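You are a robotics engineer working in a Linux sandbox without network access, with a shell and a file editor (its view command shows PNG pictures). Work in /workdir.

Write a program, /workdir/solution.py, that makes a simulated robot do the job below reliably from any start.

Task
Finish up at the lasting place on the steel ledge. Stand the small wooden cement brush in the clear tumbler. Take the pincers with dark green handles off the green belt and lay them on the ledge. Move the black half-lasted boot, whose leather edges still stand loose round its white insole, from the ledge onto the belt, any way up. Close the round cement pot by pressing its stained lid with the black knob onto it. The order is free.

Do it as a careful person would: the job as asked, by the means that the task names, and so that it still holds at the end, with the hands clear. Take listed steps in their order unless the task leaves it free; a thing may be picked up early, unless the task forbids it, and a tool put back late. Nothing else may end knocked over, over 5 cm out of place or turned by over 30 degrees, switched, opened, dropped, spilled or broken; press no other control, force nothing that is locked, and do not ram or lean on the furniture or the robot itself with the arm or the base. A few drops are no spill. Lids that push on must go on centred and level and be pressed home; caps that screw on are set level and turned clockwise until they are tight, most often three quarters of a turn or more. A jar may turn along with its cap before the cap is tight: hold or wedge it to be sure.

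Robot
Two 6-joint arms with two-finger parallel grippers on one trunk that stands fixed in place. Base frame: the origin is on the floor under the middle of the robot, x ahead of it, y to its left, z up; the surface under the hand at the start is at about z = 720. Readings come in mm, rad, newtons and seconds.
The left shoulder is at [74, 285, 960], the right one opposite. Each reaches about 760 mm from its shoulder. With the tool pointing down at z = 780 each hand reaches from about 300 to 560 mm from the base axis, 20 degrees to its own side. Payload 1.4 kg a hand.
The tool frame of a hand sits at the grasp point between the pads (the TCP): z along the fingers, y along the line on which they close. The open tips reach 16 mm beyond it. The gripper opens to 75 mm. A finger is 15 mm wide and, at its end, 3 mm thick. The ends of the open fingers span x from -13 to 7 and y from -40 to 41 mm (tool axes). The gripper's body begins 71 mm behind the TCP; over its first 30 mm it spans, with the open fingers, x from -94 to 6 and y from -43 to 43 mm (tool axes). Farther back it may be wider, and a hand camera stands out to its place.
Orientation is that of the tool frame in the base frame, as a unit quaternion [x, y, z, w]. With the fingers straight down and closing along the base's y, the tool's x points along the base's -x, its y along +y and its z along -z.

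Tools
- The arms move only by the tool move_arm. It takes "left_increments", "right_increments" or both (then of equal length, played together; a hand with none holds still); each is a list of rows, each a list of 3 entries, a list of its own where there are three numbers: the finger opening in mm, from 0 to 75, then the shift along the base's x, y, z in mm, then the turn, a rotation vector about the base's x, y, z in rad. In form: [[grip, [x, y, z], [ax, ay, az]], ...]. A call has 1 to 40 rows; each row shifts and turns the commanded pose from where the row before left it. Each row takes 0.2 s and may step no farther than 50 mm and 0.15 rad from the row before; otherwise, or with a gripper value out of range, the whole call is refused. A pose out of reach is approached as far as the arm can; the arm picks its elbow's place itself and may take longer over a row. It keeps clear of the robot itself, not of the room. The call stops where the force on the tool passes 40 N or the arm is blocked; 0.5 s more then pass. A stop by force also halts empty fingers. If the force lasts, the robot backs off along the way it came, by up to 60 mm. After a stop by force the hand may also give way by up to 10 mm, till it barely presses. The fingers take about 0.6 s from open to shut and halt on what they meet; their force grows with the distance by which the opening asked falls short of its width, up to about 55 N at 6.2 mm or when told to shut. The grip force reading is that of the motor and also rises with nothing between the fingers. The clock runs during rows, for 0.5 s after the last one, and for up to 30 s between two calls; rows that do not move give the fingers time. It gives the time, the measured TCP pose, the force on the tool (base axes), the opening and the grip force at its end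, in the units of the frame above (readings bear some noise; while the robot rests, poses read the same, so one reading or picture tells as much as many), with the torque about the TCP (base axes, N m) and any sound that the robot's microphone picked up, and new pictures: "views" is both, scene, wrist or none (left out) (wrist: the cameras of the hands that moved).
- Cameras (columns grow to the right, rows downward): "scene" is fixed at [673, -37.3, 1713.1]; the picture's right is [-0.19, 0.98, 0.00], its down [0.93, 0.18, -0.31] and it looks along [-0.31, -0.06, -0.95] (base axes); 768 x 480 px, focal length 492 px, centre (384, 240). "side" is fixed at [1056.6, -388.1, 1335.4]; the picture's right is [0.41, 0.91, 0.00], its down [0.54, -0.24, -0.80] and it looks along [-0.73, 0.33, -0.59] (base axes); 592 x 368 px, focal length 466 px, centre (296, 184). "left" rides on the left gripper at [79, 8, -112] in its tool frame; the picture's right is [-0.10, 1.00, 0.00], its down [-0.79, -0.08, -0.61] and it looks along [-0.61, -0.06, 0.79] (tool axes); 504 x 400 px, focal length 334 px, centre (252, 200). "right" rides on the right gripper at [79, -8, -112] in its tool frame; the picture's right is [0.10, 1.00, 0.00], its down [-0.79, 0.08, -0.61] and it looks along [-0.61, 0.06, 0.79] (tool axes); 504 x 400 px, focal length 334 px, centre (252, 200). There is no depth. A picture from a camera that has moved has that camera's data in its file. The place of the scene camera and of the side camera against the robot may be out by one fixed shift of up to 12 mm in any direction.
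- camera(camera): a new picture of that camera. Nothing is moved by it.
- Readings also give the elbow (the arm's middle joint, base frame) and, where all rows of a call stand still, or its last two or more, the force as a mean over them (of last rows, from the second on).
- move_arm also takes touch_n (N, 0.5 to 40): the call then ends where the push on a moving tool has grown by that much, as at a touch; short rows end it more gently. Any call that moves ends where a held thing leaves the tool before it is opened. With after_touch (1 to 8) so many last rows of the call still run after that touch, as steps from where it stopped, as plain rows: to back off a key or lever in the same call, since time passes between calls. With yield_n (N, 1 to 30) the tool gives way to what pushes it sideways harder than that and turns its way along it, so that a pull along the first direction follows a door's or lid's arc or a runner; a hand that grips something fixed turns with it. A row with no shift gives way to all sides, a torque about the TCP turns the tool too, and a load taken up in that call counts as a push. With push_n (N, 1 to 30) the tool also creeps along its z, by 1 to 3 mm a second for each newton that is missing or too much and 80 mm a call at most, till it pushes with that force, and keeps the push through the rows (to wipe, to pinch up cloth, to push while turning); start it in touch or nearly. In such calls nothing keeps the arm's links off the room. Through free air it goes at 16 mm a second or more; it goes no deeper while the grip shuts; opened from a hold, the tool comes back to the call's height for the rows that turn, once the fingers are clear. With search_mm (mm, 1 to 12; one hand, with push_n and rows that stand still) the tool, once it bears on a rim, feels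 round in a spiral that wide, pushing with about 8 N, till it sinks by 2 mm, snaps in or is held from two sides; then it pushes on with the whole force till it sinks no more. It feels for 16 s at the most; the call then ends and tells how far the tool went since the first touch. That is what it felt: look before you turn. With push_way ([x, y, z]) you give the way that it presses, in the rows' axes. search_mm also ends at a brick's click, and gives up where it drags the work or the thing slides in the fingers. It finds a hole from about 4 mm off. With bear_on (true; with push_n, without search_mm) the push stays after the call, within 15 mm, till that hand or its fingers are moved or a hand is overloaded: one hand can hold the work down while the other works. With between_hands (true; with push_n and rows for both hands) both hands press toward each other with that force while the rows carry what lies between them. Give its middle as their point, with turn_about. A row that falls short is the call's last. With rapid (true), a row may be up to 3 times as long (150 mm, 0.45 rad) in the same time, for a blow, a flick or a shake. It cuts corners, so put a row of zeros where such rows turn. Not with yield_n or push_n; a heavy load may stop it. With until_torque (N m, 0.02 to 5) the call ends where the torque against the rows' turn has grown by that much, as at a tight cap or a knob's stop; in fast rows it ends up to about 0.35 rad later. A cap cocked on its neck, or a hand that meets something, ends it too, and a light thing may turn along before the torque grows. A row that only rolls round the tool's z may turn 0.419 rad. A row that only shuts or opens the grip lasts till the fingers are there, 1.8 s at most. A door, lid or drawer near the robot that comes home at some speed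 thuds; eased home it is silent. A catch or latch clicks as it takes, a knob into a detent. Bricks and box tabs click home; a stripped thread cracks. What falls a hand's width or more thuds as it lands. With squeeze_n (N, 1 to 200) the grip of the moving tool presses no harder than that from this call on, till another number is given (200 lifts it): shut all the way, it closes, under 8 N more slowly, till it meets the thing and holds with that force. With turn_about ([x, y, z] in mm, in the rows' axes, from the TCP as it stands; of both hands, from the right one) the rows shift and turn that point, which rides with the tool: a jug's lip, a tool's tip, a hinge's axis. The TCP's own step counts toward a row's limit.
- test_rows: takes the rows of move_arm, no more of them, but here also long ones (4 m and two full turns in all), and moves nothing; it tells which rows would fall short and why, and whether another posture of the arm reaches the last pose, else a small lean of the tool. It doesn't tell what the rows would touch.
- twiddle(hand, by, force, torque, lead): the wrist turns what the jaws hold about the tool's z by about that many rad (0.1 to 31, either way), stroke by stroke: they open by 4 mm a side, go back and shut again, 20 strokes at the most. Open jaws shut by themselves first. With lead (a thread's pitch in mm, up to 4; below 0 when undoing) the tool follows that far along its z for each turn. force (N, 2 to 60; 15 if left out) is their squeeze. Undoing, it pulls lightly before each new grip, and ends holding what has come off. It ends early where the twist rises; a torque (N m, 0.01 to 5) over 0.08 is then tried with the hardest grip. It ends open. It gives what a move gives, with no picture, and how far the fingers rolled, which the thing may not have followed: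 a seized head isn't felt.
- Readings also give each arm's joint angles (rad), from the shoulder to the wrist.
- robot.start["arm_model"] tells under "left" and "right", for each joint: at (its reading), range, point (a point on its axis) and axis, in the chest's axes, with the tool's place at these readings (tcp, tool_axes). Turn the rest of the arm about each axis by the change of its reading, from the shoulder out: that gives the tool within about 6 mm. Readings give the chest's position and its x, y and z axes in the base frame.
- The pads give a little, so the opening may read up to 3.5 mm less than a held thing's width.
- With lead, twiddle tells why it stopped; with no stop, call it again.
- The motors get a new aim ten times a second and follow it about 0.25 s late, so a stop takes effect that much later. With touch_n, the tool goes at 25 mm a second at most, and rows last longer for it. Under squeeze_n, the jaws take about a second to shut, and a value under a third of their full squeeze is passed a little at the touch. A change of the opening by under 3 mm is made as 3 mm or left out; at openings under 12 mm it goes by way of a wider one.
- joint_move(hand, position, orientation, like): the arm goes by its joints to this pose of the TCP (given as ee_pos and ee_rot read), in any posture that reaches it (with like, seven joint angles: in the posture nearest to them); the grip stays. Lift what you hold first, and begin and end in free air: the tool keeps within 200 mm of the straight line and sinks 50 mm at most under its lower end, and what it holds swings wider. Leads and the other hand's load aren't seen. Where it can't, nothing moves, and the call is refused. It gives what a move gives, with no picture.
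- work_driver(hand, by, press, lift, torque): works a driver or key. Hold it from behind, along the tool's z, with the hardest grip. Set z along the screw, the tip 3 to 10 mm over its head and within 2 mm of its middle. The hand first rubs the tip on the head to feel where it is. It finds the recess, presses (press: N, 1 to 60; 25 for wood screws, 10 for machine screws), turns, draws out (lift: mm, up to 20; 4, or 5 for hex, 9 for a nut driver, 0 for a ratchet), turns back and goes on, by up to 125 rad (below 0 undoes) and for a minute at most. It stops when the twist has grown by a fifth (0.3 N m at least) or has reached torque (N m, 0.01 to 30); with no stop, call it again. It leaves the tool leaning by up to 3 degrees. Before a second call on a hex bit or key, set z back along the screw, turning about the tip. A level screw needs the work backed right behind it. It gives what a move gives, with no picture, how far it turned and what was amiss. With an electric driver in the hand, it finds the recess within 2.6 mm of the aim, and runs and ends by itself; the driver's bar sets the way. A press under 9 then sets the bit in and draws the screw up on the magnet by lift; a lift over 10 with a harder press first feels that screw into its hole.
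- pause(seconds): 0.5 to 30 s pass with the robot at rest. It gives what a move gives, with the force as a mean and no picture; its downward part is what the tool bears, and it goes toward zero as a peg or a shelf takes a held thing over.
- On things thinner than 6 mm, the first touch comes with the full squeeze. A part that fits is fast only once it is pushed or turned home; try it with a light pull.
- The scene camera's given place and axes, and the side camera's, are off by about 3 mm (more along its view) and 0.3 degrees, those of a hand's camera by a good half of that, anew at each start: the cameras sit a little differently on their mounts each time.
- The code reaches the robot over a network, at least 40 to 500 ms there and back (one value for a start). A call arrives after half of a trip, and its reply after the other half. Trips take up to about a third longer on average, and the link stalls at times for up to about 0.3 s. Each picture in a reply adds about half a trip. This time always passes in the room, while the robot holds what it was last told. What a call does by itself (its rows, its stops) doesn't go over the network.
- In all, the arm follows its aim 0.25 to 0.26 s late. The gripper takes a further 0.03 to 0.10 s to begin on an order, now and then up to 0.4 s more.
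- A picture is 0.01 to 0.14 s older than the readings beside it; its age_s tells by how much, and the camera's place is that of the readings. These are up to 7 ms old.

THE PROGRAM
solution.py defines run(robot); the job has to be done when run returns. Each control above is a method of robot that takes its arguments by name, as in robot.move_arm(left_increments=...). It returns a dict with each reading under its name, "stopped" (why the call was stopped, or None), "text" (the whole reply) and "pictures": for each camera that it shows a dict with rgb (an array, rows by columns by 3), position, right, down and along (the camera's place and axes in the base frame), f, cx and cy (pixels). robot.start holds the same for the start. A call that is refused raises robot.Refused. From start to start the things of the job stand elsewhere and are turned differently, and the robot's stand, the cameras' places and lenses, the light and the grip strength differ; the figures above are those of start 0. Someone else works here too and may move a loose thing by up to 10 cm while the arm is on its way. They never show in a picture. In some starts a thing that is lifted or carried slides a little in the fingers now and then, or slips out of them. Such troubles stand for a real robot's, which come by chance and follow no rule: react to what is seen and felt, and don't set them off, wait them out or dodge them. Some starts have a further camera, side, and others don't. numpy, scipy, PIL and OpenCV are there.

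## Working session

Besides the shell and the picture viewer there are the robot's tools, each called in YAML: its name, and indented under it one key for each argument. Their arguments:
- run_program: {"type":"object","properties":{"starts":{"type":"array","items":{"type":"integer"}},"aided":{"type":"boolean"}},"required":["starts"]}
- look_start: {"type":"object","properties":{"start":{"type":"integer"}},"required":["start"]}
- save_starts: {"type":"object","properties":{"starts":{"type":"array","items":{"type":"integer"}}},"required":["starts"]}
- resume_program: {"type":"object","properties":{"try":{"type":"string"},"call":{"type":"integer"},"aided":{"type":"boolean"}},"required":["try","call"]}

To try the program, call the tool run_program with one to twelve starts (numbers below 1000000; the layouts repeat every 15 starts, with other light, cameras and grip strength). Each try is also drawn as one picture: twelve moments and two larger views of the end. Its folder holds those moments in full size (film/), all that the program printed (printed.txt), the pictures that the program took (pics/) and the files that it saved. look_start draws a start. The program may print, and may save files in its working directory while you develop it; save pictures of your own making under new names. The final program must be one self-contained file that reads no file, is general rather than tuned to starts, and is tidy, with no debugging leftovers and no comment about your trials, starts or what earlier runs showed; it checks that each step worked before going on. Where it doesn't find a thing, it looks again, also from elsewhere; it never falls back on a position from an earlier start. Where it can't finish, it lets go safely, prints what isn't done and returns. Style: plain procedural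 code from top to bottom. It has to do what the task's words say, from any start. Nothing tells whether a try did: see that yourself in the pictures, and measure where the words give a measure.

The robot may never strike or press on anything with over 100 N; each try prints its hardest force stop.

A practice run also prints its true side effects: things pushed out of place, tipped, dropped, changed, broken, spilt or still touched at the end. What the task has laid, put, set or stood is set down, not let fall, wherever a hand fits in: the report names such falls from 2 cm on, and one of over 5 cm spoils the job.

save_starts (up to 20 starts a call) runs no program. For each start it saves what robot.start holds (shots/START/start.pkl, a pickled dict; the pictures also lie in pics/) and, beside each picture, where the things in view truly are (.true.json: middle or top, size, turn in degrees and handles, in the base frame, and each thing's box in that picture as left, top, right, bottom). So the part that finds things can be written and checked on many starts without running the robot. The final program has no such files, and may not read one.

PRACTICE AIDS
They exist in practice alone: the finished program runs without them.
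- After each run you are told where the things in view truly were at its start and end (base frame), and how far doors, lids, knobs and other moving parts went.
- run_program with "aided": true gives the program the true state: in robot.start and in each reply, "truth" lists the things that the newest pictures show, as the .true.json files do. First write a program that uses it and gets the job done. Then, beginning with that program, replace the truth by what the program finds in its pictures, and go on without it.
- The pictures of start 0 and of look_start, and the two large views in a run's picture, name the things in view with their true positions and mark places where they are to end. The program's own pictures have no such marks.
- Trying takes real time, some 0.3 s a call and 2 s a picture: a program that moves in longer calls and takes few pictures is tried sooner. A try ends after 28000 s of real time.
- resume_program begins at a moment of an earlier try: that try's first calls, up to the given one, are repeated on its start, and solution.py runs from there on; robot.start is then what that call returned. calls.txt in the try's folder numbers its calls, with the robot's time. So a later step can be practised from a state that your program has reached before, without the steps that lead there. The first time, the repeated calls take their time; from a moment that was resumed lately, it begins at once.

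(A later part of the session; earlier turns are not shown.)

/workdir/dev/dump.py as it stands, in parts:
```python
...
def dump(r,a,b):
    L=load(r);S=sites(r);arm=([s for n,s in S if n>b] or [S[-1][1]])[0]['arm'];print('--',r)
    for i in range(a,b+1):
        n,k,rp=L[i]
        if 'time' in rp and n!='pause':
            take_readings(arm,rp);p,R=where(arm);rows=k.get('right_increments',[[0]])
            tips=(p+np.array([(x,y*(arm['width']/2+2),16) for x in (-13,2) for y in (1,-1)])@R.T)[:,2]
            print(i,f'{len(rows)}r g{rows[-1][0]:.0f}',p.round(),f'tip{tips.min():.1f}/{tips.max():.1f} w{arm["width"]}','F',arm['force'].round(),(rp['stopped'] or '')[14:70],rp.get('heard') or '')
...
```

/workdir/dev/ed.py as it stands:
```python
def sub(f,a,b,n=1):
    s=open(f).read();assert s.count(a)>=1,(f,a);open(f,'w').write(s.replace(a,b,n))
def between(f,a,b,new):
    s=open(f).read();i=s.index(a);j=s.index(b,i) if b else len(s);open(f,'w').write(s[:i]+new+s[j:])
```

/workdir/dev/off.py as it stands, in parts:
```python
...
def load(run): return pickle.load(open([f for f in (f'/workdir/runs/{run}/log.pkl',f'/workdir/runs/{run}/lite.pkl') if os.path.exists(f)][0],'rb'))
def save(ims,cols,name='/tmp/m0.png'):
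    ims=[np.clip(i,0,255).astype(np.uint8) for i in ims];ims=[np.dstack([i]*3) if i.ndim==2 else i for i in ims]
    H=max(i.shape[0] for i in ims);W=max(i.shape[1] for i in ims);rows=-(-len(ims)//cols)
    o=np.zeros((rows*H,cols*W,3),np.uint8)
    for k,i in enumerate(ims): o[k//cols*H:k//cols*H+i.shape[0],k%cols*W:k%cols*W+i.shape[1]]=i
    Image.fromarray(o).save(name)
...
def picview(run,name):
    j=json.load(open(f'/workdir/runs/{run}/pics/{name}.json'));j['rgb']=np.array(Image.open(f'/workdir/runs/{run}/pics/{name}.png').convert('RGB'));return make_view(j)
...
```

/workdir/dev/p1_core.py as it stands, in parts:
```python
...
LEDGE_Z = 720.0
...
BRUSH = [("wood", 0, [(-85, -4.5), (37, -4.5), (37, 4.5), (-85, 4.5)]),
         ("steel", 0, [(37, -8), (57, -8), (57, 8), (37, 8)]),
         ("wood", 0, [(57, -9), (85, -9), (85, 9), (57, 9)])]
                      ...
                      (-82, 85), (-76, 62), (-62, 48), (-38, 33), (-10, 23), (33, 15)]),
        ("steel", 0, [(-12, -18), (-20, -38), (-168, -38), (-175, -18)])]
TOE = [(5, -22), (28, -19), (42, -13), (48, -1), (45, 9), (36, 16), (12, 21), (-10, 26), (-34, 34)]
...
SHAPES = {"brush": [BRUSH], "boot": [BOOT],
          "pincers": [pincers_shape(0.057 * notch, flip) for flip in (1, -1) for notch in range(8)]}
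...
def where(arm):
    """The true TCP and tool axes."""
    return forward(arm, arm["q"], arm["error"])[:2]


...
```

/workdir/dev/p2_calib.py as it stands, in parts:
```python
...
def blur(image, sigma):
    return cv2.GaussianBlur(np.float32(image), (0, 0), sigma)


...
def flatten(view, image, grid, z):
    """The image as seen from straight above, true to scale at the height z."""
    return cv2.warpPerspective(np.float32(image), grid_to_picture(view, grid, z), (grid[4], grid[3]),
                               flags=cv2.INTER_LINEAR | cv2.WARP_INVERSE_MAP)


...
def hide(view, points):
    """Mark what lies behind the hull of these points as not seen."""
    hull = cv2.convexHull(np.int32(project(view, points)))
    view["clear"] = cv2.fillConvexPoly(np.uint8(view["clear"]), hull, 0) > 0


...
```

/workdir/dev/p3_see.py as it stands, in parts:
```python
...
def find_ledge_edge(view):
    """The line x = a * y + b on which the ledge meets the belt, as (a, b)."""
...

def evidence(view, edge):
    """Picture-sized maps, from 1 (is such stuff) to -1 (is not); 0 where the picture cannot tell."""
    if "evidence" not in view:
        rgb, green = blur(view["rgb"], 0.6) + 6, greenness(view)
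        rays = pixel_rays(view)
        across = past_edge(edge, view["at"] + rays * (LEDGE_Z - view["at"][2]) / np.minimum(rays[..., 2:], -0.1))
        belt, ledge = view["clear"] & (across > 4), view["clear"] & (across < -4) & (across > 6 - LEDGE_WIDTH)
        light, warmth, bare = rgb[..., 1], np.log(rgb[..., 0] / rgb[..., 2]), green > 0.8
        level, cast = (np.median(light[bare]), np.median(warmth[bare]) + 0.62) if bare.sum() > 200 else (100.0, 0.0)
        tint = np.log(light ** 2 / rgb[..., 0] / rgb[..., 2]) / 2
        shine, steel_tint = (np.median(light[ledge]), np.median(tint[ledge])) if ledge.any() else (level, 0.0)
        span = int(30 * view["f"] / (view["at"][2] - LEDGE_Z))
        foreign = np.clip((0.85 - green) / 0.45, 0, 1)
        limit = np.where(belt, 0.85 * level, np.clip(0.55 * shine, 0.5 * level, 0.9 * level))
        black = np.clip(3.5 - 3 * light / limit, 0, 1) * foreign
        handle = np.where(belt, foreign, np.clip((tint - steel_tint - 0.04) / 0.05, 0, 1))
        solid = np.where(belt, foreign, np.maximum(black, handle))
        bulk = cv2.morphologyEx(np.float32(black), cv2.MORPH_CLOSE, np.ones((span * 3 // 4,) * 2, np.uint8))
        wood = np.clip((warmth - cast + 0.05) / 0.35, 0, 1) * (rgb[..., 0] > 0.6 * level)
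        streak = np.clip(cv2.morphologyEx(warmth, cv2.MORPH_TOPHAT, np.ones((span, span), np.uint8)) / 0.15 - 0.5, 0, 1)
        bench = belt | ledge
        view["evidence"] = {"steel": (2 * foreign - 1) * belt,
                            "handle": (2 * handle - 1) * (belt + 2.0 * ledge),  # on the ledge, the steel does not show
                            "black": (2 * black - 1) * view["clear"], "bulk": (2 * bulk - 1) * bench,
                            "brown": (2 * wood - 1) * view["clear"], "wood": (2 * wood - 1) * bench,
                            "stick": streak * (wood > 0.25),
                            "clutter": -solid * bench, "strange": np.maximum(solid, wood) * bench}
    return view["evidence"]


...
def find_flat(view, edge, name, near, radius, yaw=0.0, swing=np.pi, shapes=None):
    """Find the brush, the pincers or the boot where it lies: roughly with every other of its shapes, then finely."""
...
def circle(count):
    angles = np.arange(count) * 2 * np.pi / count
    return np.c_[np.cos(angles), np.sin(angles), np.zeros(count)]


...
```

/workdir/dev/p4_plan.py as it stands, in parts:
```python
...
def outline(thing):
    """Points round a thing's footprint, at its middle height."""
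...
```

```bash
cd /workdir/dev; cat p2_calib.py; sed -n 1,90p p4_plan.py; nproc; ls ../runs | wc -l; for r in ../runs/03[0-9]_*; do ls $r/pics 2>/dev/null | grep -c scene.png; done | tr '\n' ' '
```

```text
# ---------------------------------------------------------------- cameras

def blur(image, sigma):
    return cv2.GaussianBlur(np.float32(image), (0, 0), sigma)


def make_view(picture):
    axes = Rotation.from_matrix(np.c_[picture["right"], picture["down"], picture["along"]]).as_matrix()
    return {"rgb": np.float32(picture["rgb"]), "at": np.array(picture["position"], float), "axes": axes,
            "f": picture["f"], "middle": np.array([picture["cx"], picture["cy"]]) - 0.5,
            "clear": np.ones(picture["rgb"].shape[:2], bool), "soften": 0.3}


def project(view, points):
    local = (points - view["at"]) @ view["axes"]
    return view["middle"] + view["f"] * local[..., :2] / np.maximum(local[..., 2:], 1.0)


def pixel_rays(view):
    rows, columns = np.indices(view["clear"].shape)
    flat = (np.dstack([columns, rows]) - view["middle"]) / view["f"]
    return np.dstack([flat, np.ones(rows.shape)]) @ view["axes"].T


def grid_to_picture(view, grid, z):
    """Homography from a level grid (x0, y0, cell, rows along x, columns along y) to the picture."""
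    x0, y0, cell = grid[:3]
    lens = np.array([[view["f"], 0, view["middle"][0]], [0, view["f"], view["middle"][1]], [0, 0, 1]])
    return lens @ view["axes"].T @ np.c_[[0, cell, 0], [cell, 0, 0], np.array([x0, y0, z]) - view["at"]]


def flatten(view, image, grid, z):
    """The image as seen from straight above, true to scale at the height z."""
    return cv2.warpPerspective(np.float32(image), grid_to_picture(view, grid, z), (grid[4], grid[3]),
                               flags=cv2.INTER_LINEAR | cv2.WARP_INVERSE_MAP)


def grid_points(grid, z):
    x, y = np.meshgrid(grid[0] + grid[2] * np.arange(grid[3]), grid[1] + grid[2] * np.arange(grid[4]), indexing="ij")
    return np.stack([x, y, np.full_like(x, z)], -1)


def greenness(view):
    """About 1 on the bare belt and about 0 on anything grey, black or brown."""
    if "green" not in view:
        rgb = blur(view["rgb"], 0.7) + 6
        over_red, over_blue = np.log(rgb[..., 1] / rgb[..., 0]), np.log(rgb[..., 1] / rgb[..., 2])
        sure = (over_red > 0.35) & (over_blue > -0.2) & (over_blue < 0.4) & (rgb[..., 1] > 45)
        if sure.sum() < 200:
            view["green"] = np.zeros_like(over_red)
        else:
            hue = np.clip(2.5 - np.abs(over_blue - np.median(over_blue[sure])) / 0.1, 0, 1)
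            light = np.clip(rgb[..., 1] / np.median(rgb[..., 1][sure]) * 5 - 1.5, 0, 1)
            view["green"] = np.clip(over_red / np.median(over_red[sure]), 0, 1) * hue * light
    return view["green"]


# ---------------------------------------------------------------- calibration by the belt's grain

BELT_GRID = (340.0, -720.0, 2.0, 320, 480)


def belt_grain(view):
    """The belt's fine mottling on BELT_GRID, and where it is seen."""
    if "bare" not in view:
        other = np.uint8(greenness(view) < 0.55)
        _, labels, stats, _ = cv2.connectedComponentsWithStats(other)
        view["bare"] = (other == 0) | (stats[:, cv2.CC_STAT_AREA] < 40)[labels]
        view["light"] = np.log(blur(view["rgb"] @ np.float32([0.25, 0.45, 0.3]), view["soften"]) + 3)
    seen = np.uint8(flatten(view, view["bare"], BELT_GRID, BELT_Z) > 0.99)
    seen = np.float32(cv2.erode(seen, np.ones((7, 7), np.uint8)))
    grain, weight = flatten(view, view["light"], BELT_GRID, BELT_Z) * seen, blur(seen, 6) + 1e-4
    for _ in range(2):
        grain = grain - seen * blur(grain, 6) / weight
    return np.tanh(blur(grain, 1) / (blur(seen, 1) + 1e-4) / 0.04) * seen, seen


def swung(view, shift, twist, pivot):
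    rot = turn(twist)
    return dict(view, at=pivot + rot @ (view["at"] - pivot) + shift, axes=rot @ view["axes"])


def match_roughly(view, chart, tcp, spread):
    """Try turns of the hand about the TCP, and all small shifts, for the best fit to the chart."""
    grain, seen = belt_grain(view)
    points = grid_points(BELT_GRID, BELT_Z)
    near = seen * chart[1] * (np.linalg.norm(points - view["at"], axis=2) < 1.7 * (view["at"][2] - BELT_Z))
    if near.sum() < 3500:
        return None
    cells, slack = np.argwhere(near), 16
    low, high = cells.min(0), cells.max(0) + 1
    window = (*points[tuple(low)][:2], BELT_GRID[2], *(high - low))
    around = np.pad(chart[0], slack)[low[0]:high[0] + 2 * slack, low[1]:high[1] + 2 * slack]
    to_grid = np.linalg.inv(grid_to_picture(view, BELT_GRID, BELT_Z))
    best = (-1.0, None)
    steps = [np.arange(-(spread // size), spread // size + 1) * size for size in (2.5, 2.0, 1.5)]
    for twist in np.radians(np.stack(np.meshgrid(*steps), -1).reshape(-1, 3)):
        trial = swung(view, 0, twist, tcp)
        patch = cv2.warpPerspective(grain * near, to_grid @ grid_to_picture(trial, window, BELT_Z),
                                    (window[4], window[3]), flags=cv2.INTER_LINEAR | cv2.WARP_INVERSE_MAP)
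        _, score, _, (column, row) = cv2.minMaxLoc(cv2.matchTemplate(around, patch, cv2.TM_CCORR_NORMED))
        if score > best[0]:
            best = (score, swung(trial, BELT_GRID[2] * np.array([row - slack, column - slack, 0]), [0, 0, 0], tcp))
    return best[1]


def match_finely(view, chart):
    """Gauss-Newton fit of the camera's pose to the chart; None unless the grain agrees."""
    points, chart_slope = grid_points(BELT_GRID, BELT_Z), np.stack(np.gradient(chart[0], BELT_GRID[2]), -1)
    for _ in range(12):
        grain, seen = belt_grain(view)
        both = cv2.erode(np.uint8(seen * chart[1]), np.ones((3, 3), np.uint8)) > 0
        if both.sum() < 6000:
            return None
        grain = grain * chart[0][both].std() / grain[both].std()
        rays = points[both] - view["at"]
        moves = np.hstack([np.broadcast_to(np.eye(3), (len(rays), 3, 3)), np.cross(np.eye(3), rays[:, None])])
        moves = moves[..., :2] - rays[:, None, :2] * moves[..., 2:] / rays[:, None, 2:]
        slope = (chart_slope + np.stack(np.gradient(grain, BELT_GRID[2]), -1))[both] / 2
        jac, miss = np.einsum("nkd,nd->nk", moves, slope), (grain - chart[0])[both]
        weighted = jac / (1 + (miss / (2 * miss.std())) ** 2)[:, None]
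        step = 1.5 * np.linalg.solve(weighted.T @ jac, weighted.T @ miss)
        view = swung(view, step[:3], step[3:], view["at"])
        if np.linalg.norm(step[:3]) < 0.05:
            break
    return view if np.corrcoef(grain[both], chart[0][both])[0, 1] > 0.42 else None


def fit_errors(arm):
    """Fit the arm's errors to its sightings."""
    def misses(scaled):
        out = [scaled]
        for q, p_seen, rot_seen in arm["sightings"]:
            p, rot = forward(arm, q, scaled * ERROR_SPREAD)[:2]
            out += [p_seen - p, cv2.Rodrigues(rot_seen @ rot.T)[0].ravel() * 250]
        return np.concatenate(out)

    fit = least_squares(misses, arm["error"] / ERROR_SPREAD, loss="soft_l1", f_scale=2.0, ftol=1e-4)
    arm["error"] = fit.x * ERROR_SPREAD


def hide(view, points):
    """Mark what lies behind the hull of these points as not seen."""
    hull = cv2.convexHull(np.int32(project(view, points)))
    view["clear"] = cv2.fillConvexPoly(np.uint8(view["clear"]), hull, 0) > 0


def hand_view(robot, arm):
    """A new picture of the hand's camera, placed where that camera truly is, with the gripper marked."""
    view = make_view(robot.camera(camera=arm["hand"])["pictures"][arm["hand"]])
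    p, rot = arm["read"]
    view["mount"], view["mount_axes"], view["soften"] = (view["at"] - p) @ rot, rot.T @ view["axes"], 0.8
    for side in (1, -1):
        hide(view, p + ((FINGER + [0, arm["width"] / 2, 0]) * [1, side, 1]) @ rot.T)
    view["clear"][290:] = False
    return place_view(view, arm)


def place_view(view, arm):
    p, rot = where(arm)
    view["at"], view["axes"] = p + rot @ view["mount"], rot @ view["mount_axes"]
    return view


def sight_belt(arm, view, chart):
    """Add the hand's pose, as the belt's grain shows it, to the arm's sightings."""
    spread = (8.0, 4.0, 2.0)[len(arm["sightings"])] if len(arm["sightings"]) < 3 else 0.0
    found = match_roughly(view, chart, where(arm)[0], spread)
    found = found and match_finely(found, chart)
    if found:
        rot = found["axes"] @ view["mount_axes"].T
        arm["sightings"].append((arm["q"], found["at"] - rot @ view["mount"], rot))
        fit_errors(arm)


def scene_view(robot, frames):
    """The mean of some new pictures of the scene camera."""
    views = [make_view(robot.camera(camera="scene")["pictures"]["scene"]) for _ in range(frames)]
    return dict(views[0], rgb=np.mean([view["rgb"] for view in views], 0))


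# ---------------------------------------------------------------- keeping clear

MAP_GRID = (-60.0, -800.0, 4.0, 245, 330)
PLINTH_FRONT, PLINTH_TOP = 173.0, 870.0
# The heights allowed for things of unknown kind: small ones, large ones, and large ones beyond the left shoulder.
SMALL_TOP, LARGE_TOP, FAR_TOP = 750.0, 812.0, 850.0


def outline(thing):
    """Points round a thing's footprint, at its middle height."""
    if "shape" in thing:
        flat = np.vstack([np.array(points) + width / 2 * corner
                          for _, width, points in thing["shape"] for corner in circle(4)[:, :2]])
        hull = cv2.convexHull(np.float32(flat))[:, 0]
        share = np.linspace(0, 1, 10, endpoint=False)[:, None, None]
        flat = (hull + share * (np.roll(hull, -1, 0) - hull)).reshape(-1, 2)
        return thing["at"] + np.c_[flat, np.zeros(len(flat))] @ about_z(thing["yaw"]).T
    return thing["at"] + thing["radius"] * circle(24)


def at_height(points, z):
    return np.c_[points[:, :2], np.full(len(points), z)]


def stamp(heights, points, top):
    """Raise the map to top within the hull of these points."""
    cells = np.int32(np.round((points[:, 1::-1] - MAP_GRID[1::-1]) / MAP_GRID[2]))
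    np.maximum(heights, top * cv2.fillConvexPoly(np.zeros_like(heights), cv2.convexHull(cells), 1), out=heights)


def map_strangers(view, edge, things):
    """A height map of the bench, the robot's plinth and shoulders, and all else that is not one of the known things."""
    rest = dict(view)
    for thing in things.values():
        points = np.vstack([outline(thing) + 14 * corner for corner in circle(8)])
        hide(rest, np.vstack([at_height(points, BELT_Z), at_height(points, thing["top"])]))
    strange = (evidence(view, edge)["strange"] > 0.65) & rest["clear"]
    points = grid_points(MAP_GRID, 0)
    heights = np.float32(floor_at(edge, points))
    for z in (LEDGE_Z, LEDGE_Z + 35):
        blobs = cv2.morphologyEx(np.uint8(flatten(view, strange, MAP_GRID, z) > 0.5), cv2.MORPH_OPEN, np.ones((4, 4)))
        _, labels, stats, _ = cv2.connectedComponentsWithStats(blobs)
        tall = np.where(points[..., 1] > 280, FAR_TOP, LARGE_TOP)
        heights = np.maximum(heights, np.where(stats[labels, cv2.CC_STAT_AREA] > 200, tall, SMALL_TOP) * blobs)
    heights[points[..., 0] < PLINTH_FRONT - 20] = PLINTH_TOP
    heights[np.hypot(points[..., 0] - 60, np.abs(points[..., 1]) - 300) < 80] = 1100
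    return np.float32(heights)


def height_map(site, without=None, margin=10):
    """The bench with everything on it but one thing, all grown sideways by a margin."""
    heights = site["strangers"].copy()
    for name, thing in site["things"].items():
        if name != without:
            stamp(heights, outline(thing), thing["top"])
    return cv2.dilate(heights, cv2.getStructuringElement(cv2.MORPH_ELLIPSE, (2 * int(margin / MAP_GRID[2]) + 1,) * 2))


def height_under(heights, points):
    cells = np.int32(np.round((points[..., :2] - MAP_GRID[:2]) / MAP_GRID[2]))
    cells = np.clip(cells, 0, np.array(heights.shape) - 1)
    return heights[cells[..., 0], cells[..., 1]]


def hand_points(opening):
    """Points on the hand, in tool axes; the very tips, which may touch the bench, are left out."""
    fingers = [(x, side * (opening / 2 + y), 9 - 80 * t) for t in np.linspace(0, 1, 7) for side in (1, -1)
               for x in (4, -13 - 47 * t) for y in (0, 3 + 27 * t)]
    body = product(np.linspace(-94, 6, 6), np.linspace(-48, 48, 5), (-71, -110, -170, -240))
    camera = product((55, 80, 105), (-35, -8, 20), (-90, -115, -140))
    return np.array([*fingers, *body, *camera])


def hide_arm(view, arm):
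    """Mark what the arm covers in a fixed camera's view as not seen."""
    p, rot, joints, _ = forward(arm, arm["q"], arm["error"])
    ball = np.vstack([circle(8), UP, -UP])
    for first in (1, 2, 3):
        hide(view, np.vstack([joint + 62 * ball for joint in joints[first:first + 2]]))
    hide(view, np.vstack([p + hand_points(arm["width"]) @ rot.T, joints[4] + 62 * ball]))
    return view


def clearance(arm, q, heights, points):
    """The least height of the tool's points over the map; far below 0 where the arm nears the robot's own body."""
    p, rot, joints, _ = forward(arm, q, arm["error"])
    if np.linalg.norm(np.linspace(joints[2], joints[4], 6)[:, :2], axis=1).min() < 110:
        return -100.0
2
131
0 0 0 0 0 0 0 0 0 86 0 1 18 20 22 24 24 22 20 22 24 20 22 20 18 20 20 40 26 20 20 20 16 20 22 18 0 0 18 22 22 22 22 22 20 26 22 22 20 16 
```

```bash
cd /workdir/dev; cat > t24.py <<'E'
from off import *
# collect the last scene picture of each run with pics, and the pincers as found now
D={}
for r in sorted(glob.glob('/workdir/runs/03[0-9]_*')):
    ps=sorted(glob.glob(r+'/pics/*_scene.png'))
    if len(ps)<10: continue
    run=os.path.basename(r);nm=[os.path.basename(p)[:-4] for p in ps]
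    vs=[picview(run,n) for n in nm[-2:]];v=dict(vs[0],rgb=(vs[0]['rgb']+vs[1]['rgb'])/2)
    e=find_ledge_edge(v)
    bench = np.array([np.polyval(e, -150) + 90, -150.0, 0.0])
    f=find_flat(v,e,'pincers',bench,420)
    print(run,round(f['score'],2),f['at'].round(),round(f['yaw'],2),flush=True)
    D[run]=dict(view={k:v[k] for k in ('rgb','at','axes','f','middle','clear','soften')},edge=e,found=f)
pickle.dump(D,open('/tmp/ends.pkl','wb'))
ims=[]
for run,d in D.items():
    a=d['found']['at'] if d['found']['score']>0.42 else np.array([443,-117,0])
    ims.append(flatten(d['view'],d['view']['rgb'],(a[0]-130,a[1]-130,1.3,200,200),728.))
save(ims,8)
E
time python3 t24.py
```

```text
031_start192 0.58 [ 610. -117.  726.] 1.88
034_start194 0.78 [ 303. -180.  730.] -1.59
034_start196 0.77 [ 313. -215.  730.] -0.8
034_start197 0.78 [ 306. -198.  730.] -1.57
034_start198 0.71 [ 312. -190.  730.] 2.08
034_start207 0.68 [ 373. -268.  730.] 1.83
034_start208 0.72 [ 323. -241.  730.] -1.31
035_start195 0.52 [ 317. -220.  730.] -1.83
035_start199 0.76 [ 378. -370.  730.] 1.05
035_start200 0.67 [ 374. -194.  730.] -0.78
035_start201 0.75 [ 360. -236.  730.] 1.83
035_start203 0.71 [ 312. -300.  730.] 2.1
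035_start205 0.76 [ 267. -198.  730.] -2.11
036_start209 0.69 [ 318. -183.  730.] -2.08
036_start210 0.57 [ 316. -219.  730.] -1.28
036_start211 0.75 [ 319. -174.  730.] 1.03
036_start212 0.64 [ 506. -387.  726.] -2.28
036_start213 0.6 [ 314. -239.  730.] 1.05
036_start214 0.8 [ 376. -323.  730.] -1.31
036_start215 0.76 [ 373. -183.  730.] -1.08
036_start216 0.7 [ 363. -235.  730.] 2.08
036_start217 0.75 [ 322. -142.  730.] -1.89
036_start218 0.78 [ 313. -281.  730.] 2.11
036_start219 0.58 [ 322. -258.  730.] -1.09
036_start220 0.75 [ 264. -221.  730.] -2.1
039_start221 0.72 [ 305. -166.  730.] 2.1
039_start222 0.66 [ 366. -308.  730.] 1.82
039_start223 0.75 [ 321. -302.  730.] -2.36
039_start224 0.77 [ 319. -335.  730.] -1.97
039_start225 0.72 [ 315. -222.  730.] -1.56
039_start226 0.73 [ 305. -216.  730.] 1.59
039_start227 0.75 [ 313. -183.  730.] -1.83
039_start228 0.66 [ 307. -206.  730.] 2.1
039_start229 0.62 [ 379. -329.  730.] 1.85
039_start230 0.7 [ 348. -176.  730.] -1.05
039_start231 0.77 [ 370. -238.  730.] 2.1
039_start232 0.23 [684. 204. 726.] 1.48
real	3m55.080s
user	3m52.411s
sys	0m0.726s
```

View /tmp/m0.png

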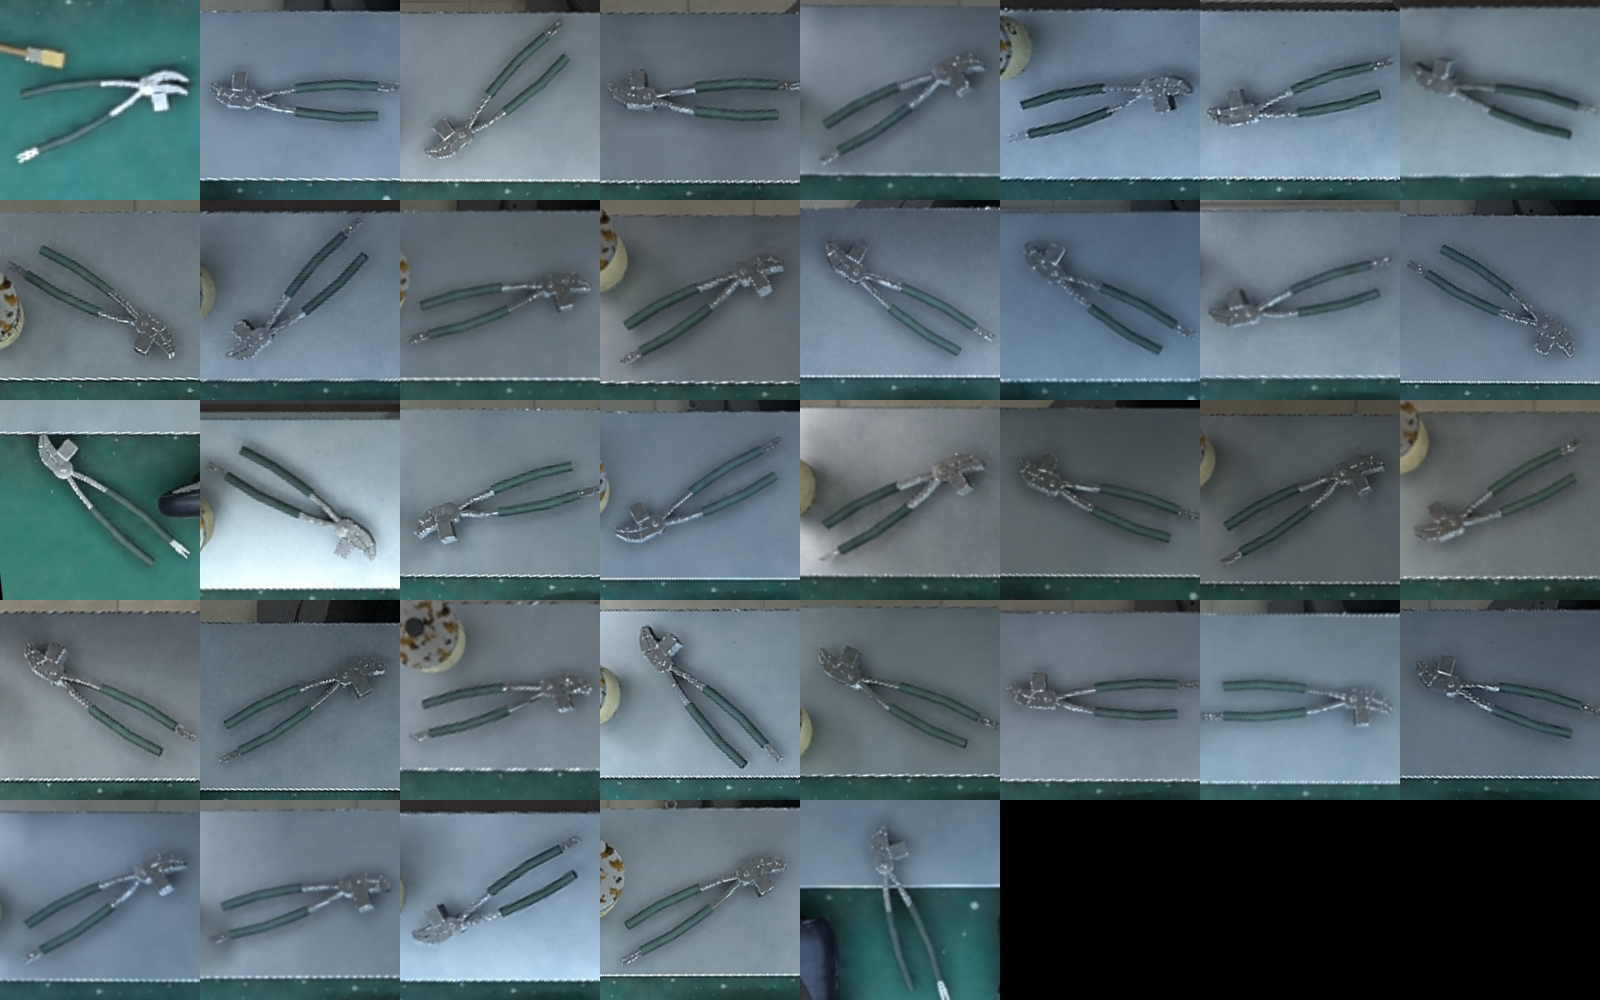

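```bash
cd /workdir/dev; cat > t25.py <<'E'
from off import *
D=pickle.load(open('/tmp/ends.pkl','rb'))
ims=[]
for run,d in D.items():
    v=d['view'];a=d['found']['at'] if d['found']['score']>0.42 else np.array([443,-117,0])
    rgb=blur(v['rgb'],0.6)+6;light=rgb[...,1];span=int(30*v['f']/(v['at'][2]-LEDGE_Z))
    k=np.ones((span//8*2+1,)*2,np.uint8)
    rough=cv2.morphologyEx(np.log(rgb),cv2.MORPH_GRADIENT,k).max(2)
    rough=cv2.erode(cv2.dilate(rough,k,iterations=3),k,iterations=4)
    g=(a[0]-130,a[1]-130,1.3,200,200)
    ims.append(255*flatten(v,np.clip((rough-0.04)/0.08,0,1),g,728.))
print(span,k.shape)
save(ims,8)
E
time python3 t25.py
```

```text
12 (3, 3)
real	0m1.454s
user	0m1.396s
sys	0m0.208s
```

View /tmp/m0.png

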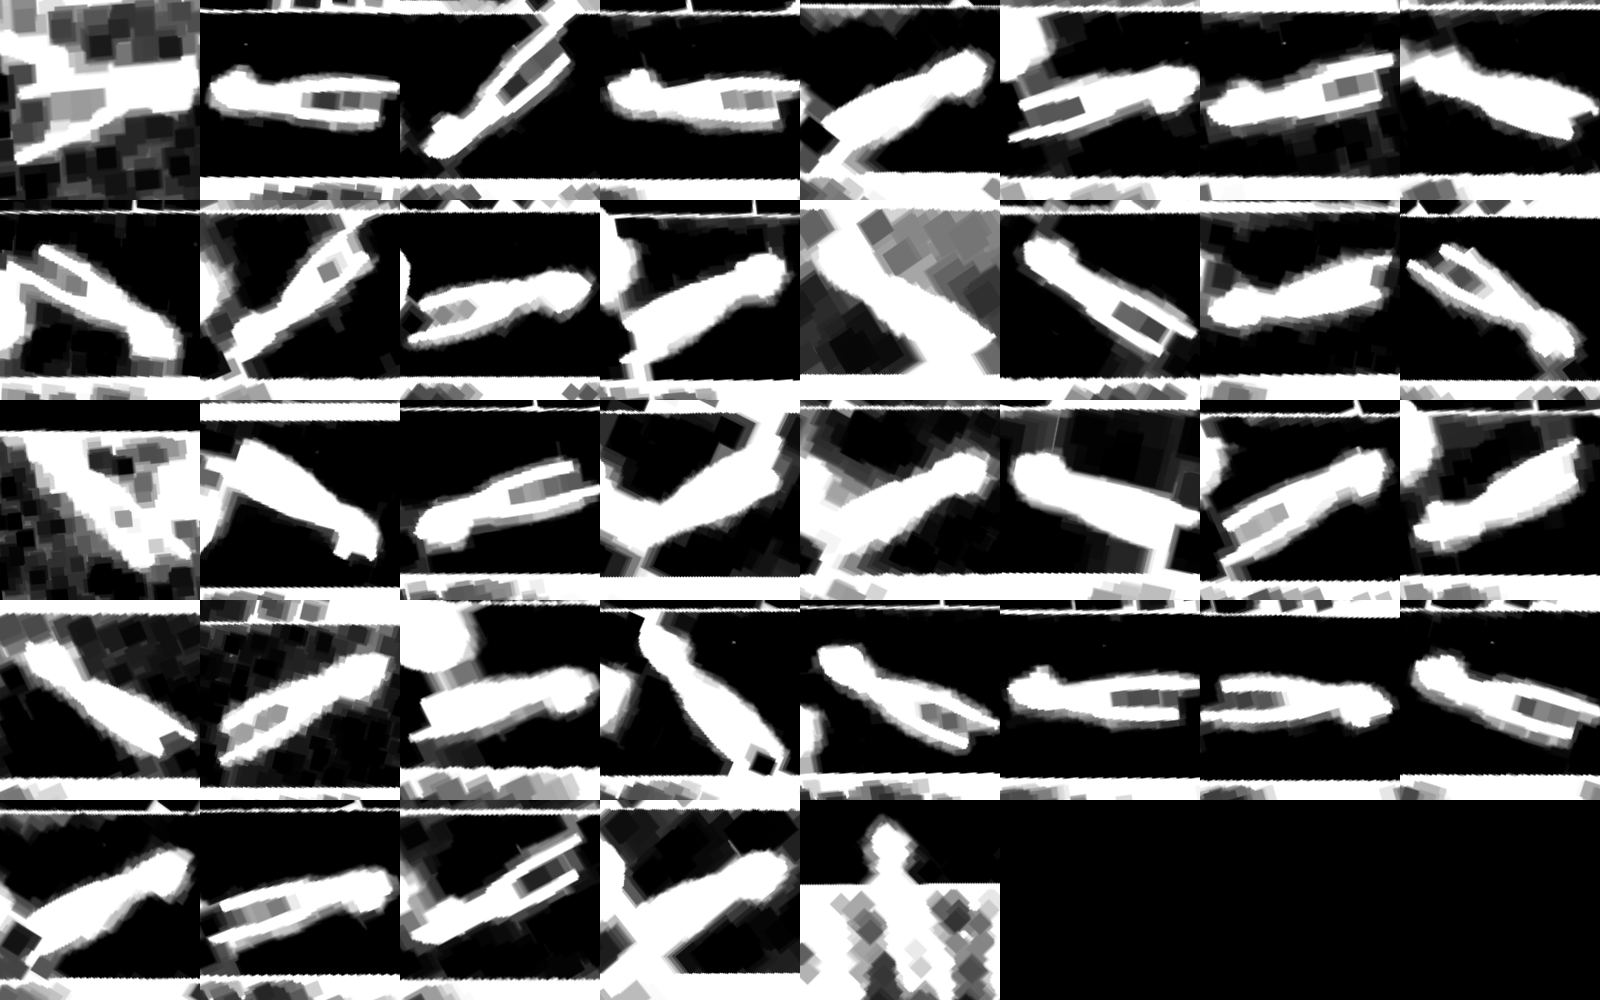

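```bash
cd /workdir/dev; sed -i 's/iterations=3),k,iterations=4)/iterations=1),k,iterations=2)/; s/(rough-0.04)\/0.08/rough\/0.08-1/' t25.py; python3 t25.py
```

```text
12 (3, 3)
```

View /tmp/m0.png

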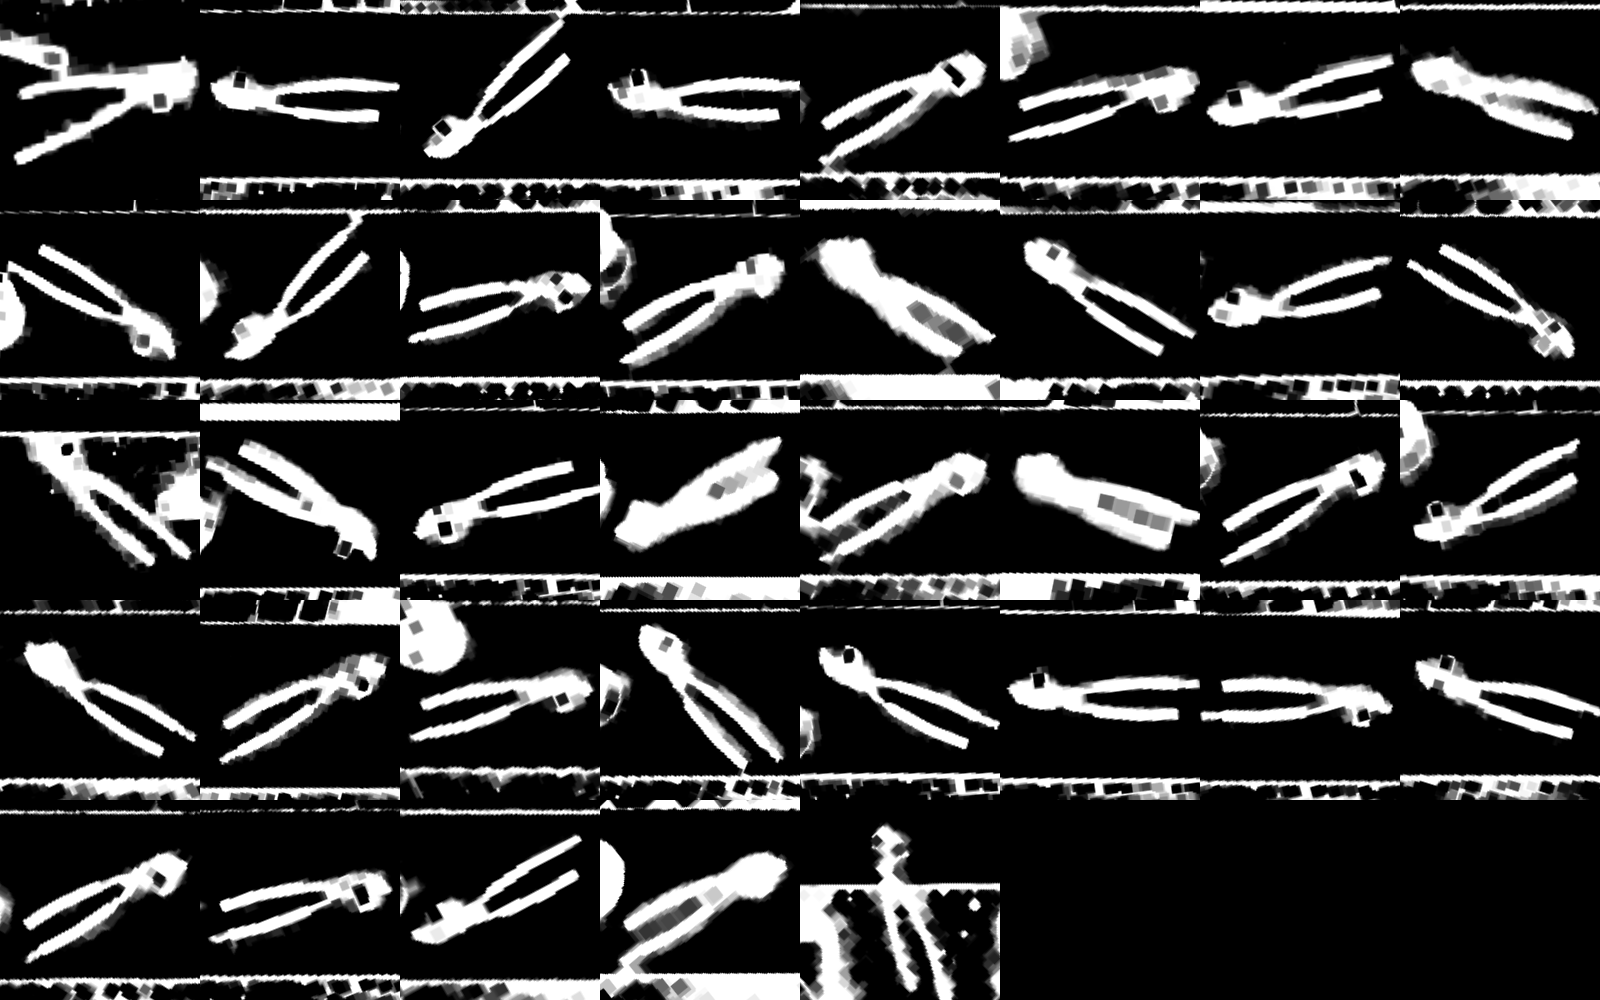

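```bash
cd /workdir/dev; cat > t25.py <<'E'
from off import *
D=pickle.load(open('/tmp/ends.pkl','rb'))
ims=[]
for run,d in D.items():
    v=d['view'];a=d['found']['at'] if d['found']['score']>0.42 else np.array([443,-117,0])
    rgb=blur(v['rgb'],0.6)+6;light=rgb[...,1];span=int(30*v['f']/(v['at'][2]-LEDGE_Z));warmth=np.log(rgb[...,0]/rgb[...,2])
    w=cv2.morphologyEx(warmth,cv2.MORPH_TOPHAT,np.ones((2*span,)*2,np.uint8))
    g=(a[0]-130,a[1]-130,1.3,200,200)
    ims.append(255*flatten(v,np.clip(w/0.2,0,1),g,728.))
save(ims,8)
E
python3 t25.py
```

```text
(no output)
```

View /tmp/m0.png

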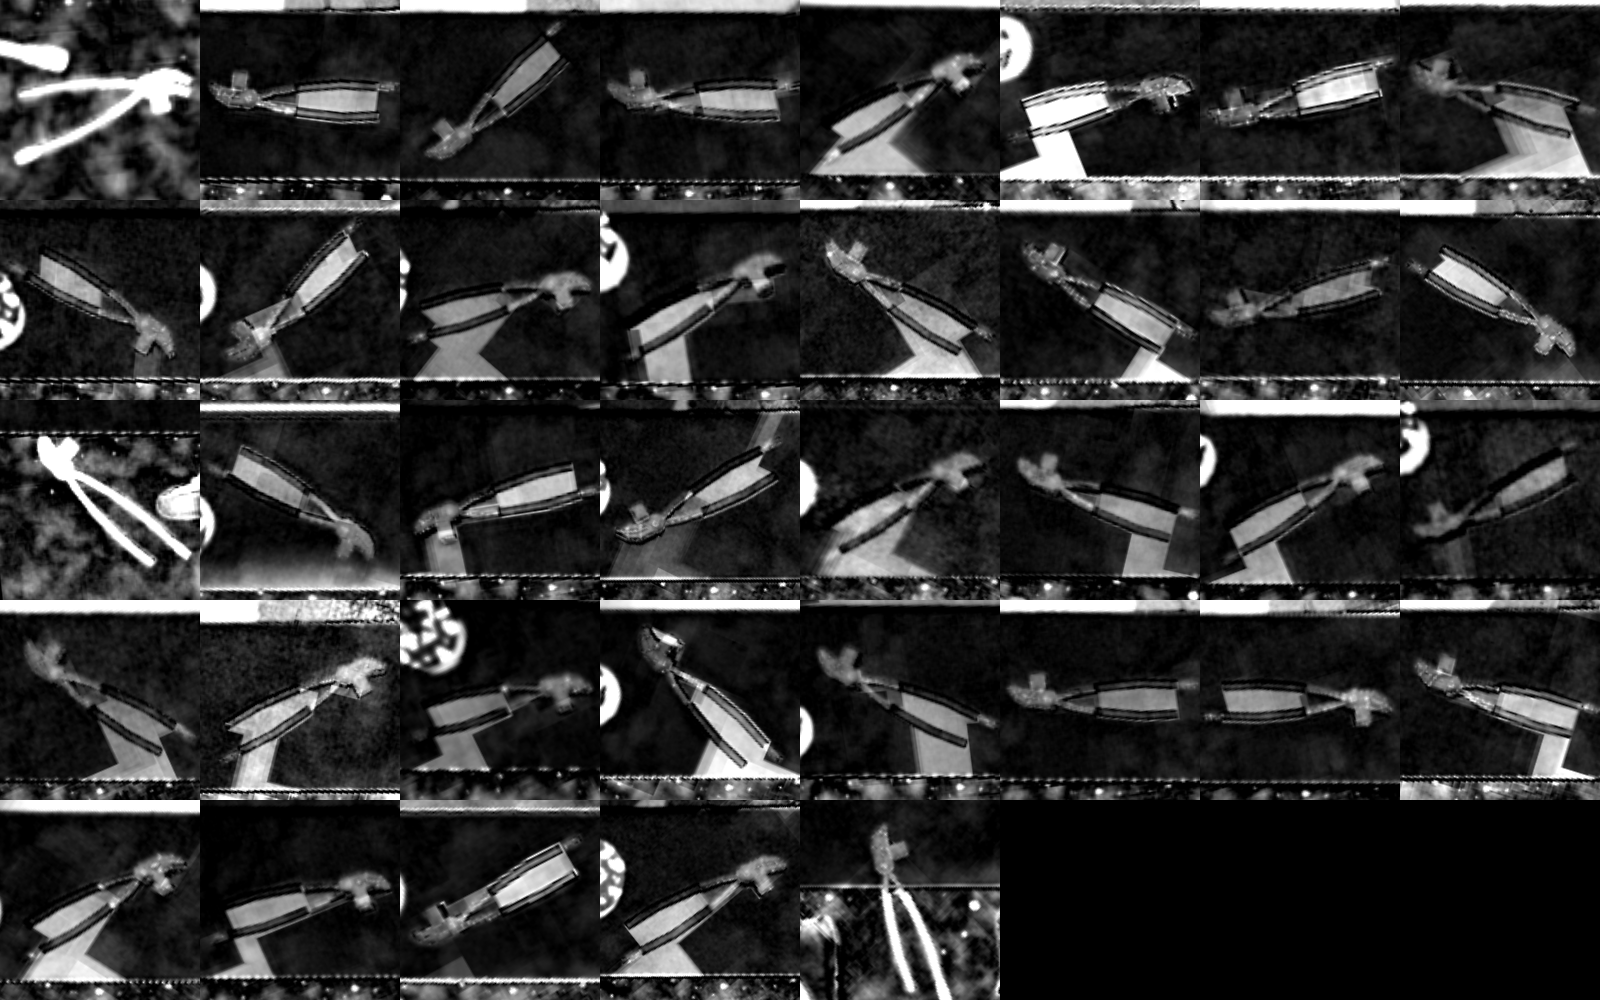

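```bash
cd /workdir/dev; cp p1_core.py old/p1_039.py; cp p3_see.py old/p3_039.py; cp p5_task.py old/p5_039.py; cp p6_jobs.py old/p6_039.py
python3 - <<'E'
exec(open('ed.py').read())
sub('p3_see.py','''def evidence(view, edge):''','''def mottling(rgb, span, ledge):
    """About 1 on whatever is rougher than the plain ledge, as forged steel is."""
    window = np.ones((span // 12 * 2 + 1 if span > 12 else 3,) * 2, np.uint8)
    rough = cv2.morphologyEx(np.log(rgb), cv2.MORPH_GRADIENT, window).max(2)
    rough = cv2.erode(cv2.dilate(rough, window), window, iterations=2)
    return np.clip((rough - np.median(rough[ledge])) / 0.05 - 0.6, 0, 1) if ledge.any() else 0.0


def evidence(view, edge):''')
sub('p3_see.py','''        view["evidence"] = {"steel": (2 * foreign - 1) * belt,
                            "handle": (2 * handle - 1) * (belt + 2.0 * ledge),  # on the ledge, the steel does not show
''','''        view["evidence"] = {"pale": (2 * foreign - 1) * belt,
                            "steel": (2 * steel - 1) * bench, "handle": (2 * handle - 1) * bench,
''')
sub('p3_see.py','''        solid = np.where(belt''','''        steel = np.where(belt, foreign, mottling(rgb, span, ledge))
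        solid = np.where(belt''')
sub('p1_core.py','''("steel", 0, [(37, -8)''','''("pale", 0, [(37, -8)''')
sub('p1_core.py','''("steel", 0, [(-12, -18)''','''("pale", 0, [(-12, -18)''')
E
grep -n '"steel"' p*.py
cat > t26.py <<'E'
from off import *
D=pickle.load(open('/tmp/ends.pkl','rb'))
k=int(sys.argv[1])
for run,d in list(D.items())[k::2]:
    v=dict(d['view']);e=d['edge'];o=d['found']
    a,y=(o['at'],o['yaw']) if o['score']>0.42 else (np.array([443,-117,726.]),-2.82)
    f=find_flat(v,e,'pincers',a,50,y,0.3)
    # best false fit: blank the true pincers
    m=dict(v,clear=np.ones_like(v['clear']));hide(m,np.vstack([outline(f)+6*c for c in circle(8)]))
    ev=evidence(v,e)
    for s,val in (('steel',-1),('handle',-1),('clutter',0)): ev[s]=np.where(m['clear'],ev[s],val)
    bench = np.array([np.polyval(e, -150) + 90, -150.0, 0.0])
    g=find_flat(v,e,'pincers',bench,420)
    si=lambda s:[i for i,x in enumerate(SHAPES['pincers']) if np.allclose(x[1][2],s[1][2])][0]
    print(run,'old %.2f new %.2f'%(o['score'],f['score']),(f['at']-a)[:2].round(),si(o['shape']),si(f['shape']),'false %.2f'%g['score'],g['at'][:2].round(),flush=True)
E
export OMP_NUM_THREADS=1; (python3 t26.py 0 > /tmp/a.txt &  python3 t26.py 1 > /tmp/b.txt; wait); sort /tmp/a.txt /tmp/b.txt
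```

```text
p1_core.py:44:    parts = [("steel", 6, 1, [(-10, -5), (-55, -15)]), ("handle", 10, 1, [(-60, -16), (-108, -22), (-162, -21)]),
p1_core.py:45:             ("steel", 9, 1, [(-168, -21), (-184, -20)]),
p1_core.py:46:             ("steel", 6, -1, [(-10, 5), (-55, 15)]), ("handle", 10, -1, [(-60, 16), (-106, 21), (-158, 21)]),
p1_core.py:47:             ("steel", 22, 0, [(0, 0), (22, 0)]), ("steel", 20, 0, [(26, -2), (44, -14)]),
p1_core.py:48:             ("steel", 0, 0, [(-1, -12), (18, -15), (15, -37), (-4, -34)])]
p3_see.py:58:                            "steel": (2 * steel - 1) * bench, "handle": (2 * handle - 1) * bench,
031_start192 old 0.58 new 0.58 [0. 0.] 4 4 false 0.44 [ 241. -374.]
034_start194 old 0.78 new 0.90 [0. 0.] 0 0 false 0.25 [664. 154.]
034_start196 old 0.77 new 0.90 [-1.  1.] 8 0 false 0.21 [702. 222.]
034_start197 old 0.78 new 0.86 [0. 1.] 0 0 false 0.35 [ 188. -433.]
034_start198 old 0.71 new 0.82 [ 0. -2.] 8 0 false 0.22 [653. 233.]
034_start207 old 0.68 new 0.81 [-1.  4.] 8 0 false 0.43 [ 239. -452.]
034_start208 old 0.72 new 0.88 [-1.  2.] 8 0 false 0.19 [711. 146.]
035_start195 old 0.52 new 0.79 [-1. -1.] 0 0 false 0.30 [ 213. -457.]
035_start199 old 0.76 new 0.89 [-1.  0.] 0 0 false 0.25 [732. 161.]
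035_start200 old 0.67 new 0.85 [-1.  1.] 0 0 false 0.20 [760. 248.]
035_start201 old 0.75 new 0.89 [-1. -1.] 8 0 false 0.29 [203. 274.]
035_start203 old 0.71 new 0.84 [-1.  0.] 0 0 false 0.39 [ 180. -409.]
035_start205 old 0.76 new 0.86 [ 0. -1.] 8 0 false 0.18 [639. 228.]
036_start209 old 0.69 new 0.87 [0. 1.] 0 0 false 0.20 [693. 162.]
036_start210 old 0.57 new 0.82 [-1.  2.] 8 0 false 0.36 [ 202. -416.]
036_start211 old 0.75 new 0.88 [-1.  1.] 8 0 false 0.33 [185. 121.]
036_start212 old 0.64 new 0.64 [0. 0.] 0 0 false 0.19 [695. 203.]
036_start213 old 0.60 new 0.73 [0. 3.] 8 0 false 0.22 [177.  23.]
036_start214 old 0.80 new 0.87 [0. 1.] 8 8 false 0.25 [731. 150.]
036_start215 old 0.76 new 0.85 [0. 1.] 0 0 false 0.22 [736. 245.]
036_start216 old 0.70 new 0.86 [-2. -1.] 8 0 false 0.33 [ 254. -429.]
036_start217 old 0.75 new 0.86 [2. 1.] 8 0 false 0.23 [678. 197.]
036_start218 old 0.78 new 0.87 [ 0. -1.] 0 0 false 0.39 [ 190. -441.]
036_start219 old 0.58 new 0.68 [1. 1.] 8 0 false 0.36 [ 187. -357.]
036_start220 old 0.75 new 0.81 [1. 0.] 8 0 false 0.27 [623. 189.]
039_start221 old 0.72 new 0.83 [ 1. -1.] 0 0 false 0.21 [677. 151.]
039_start222 old 0.66 new 0.82 [-1.  1.] 0 0 false 0.41 [ 224. -368.]
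039_start223 old 0.75 new 0.91 [0. 1.] 0 0 false 0.23 [658. 171.]
039_start224 old 0.77 new 0.90 [0. 0.] 0 0 false 0.22 [674. 152.]
039_start225 old 0.72 new 0.86 [0. 1.] 0 0 false 0.32 [ 203. -427.]
039_start226 old 0.73 new 0.87 [-1. -2.] 0 0 false 0.37 [184. 150.]
039_start227 old 0.75 new 0.85 [0. 0.] 0 0 false 0.32 [ 198. -411.]
039_start228 old 0.66 new 0.84 [-2.  2.] 8 0 false 0.25 [653. 231.]
039_start229 old 0.62 new 0.77 [ 0. -1.] 0 0 false 0.26 [736. 154.]
039_start230 old 0.70 new 0.88 [-1.  2.] 0 0 false 0.26 [ 238. -343.]
039_start231 old 0.77 new 0.89 [0. 0.] 0 0 false 0.25 [229. 192.]
039_start232 old 0.23 new 0.58 [17.  1.] 15 0 false 0.23 [684. 204.]
```

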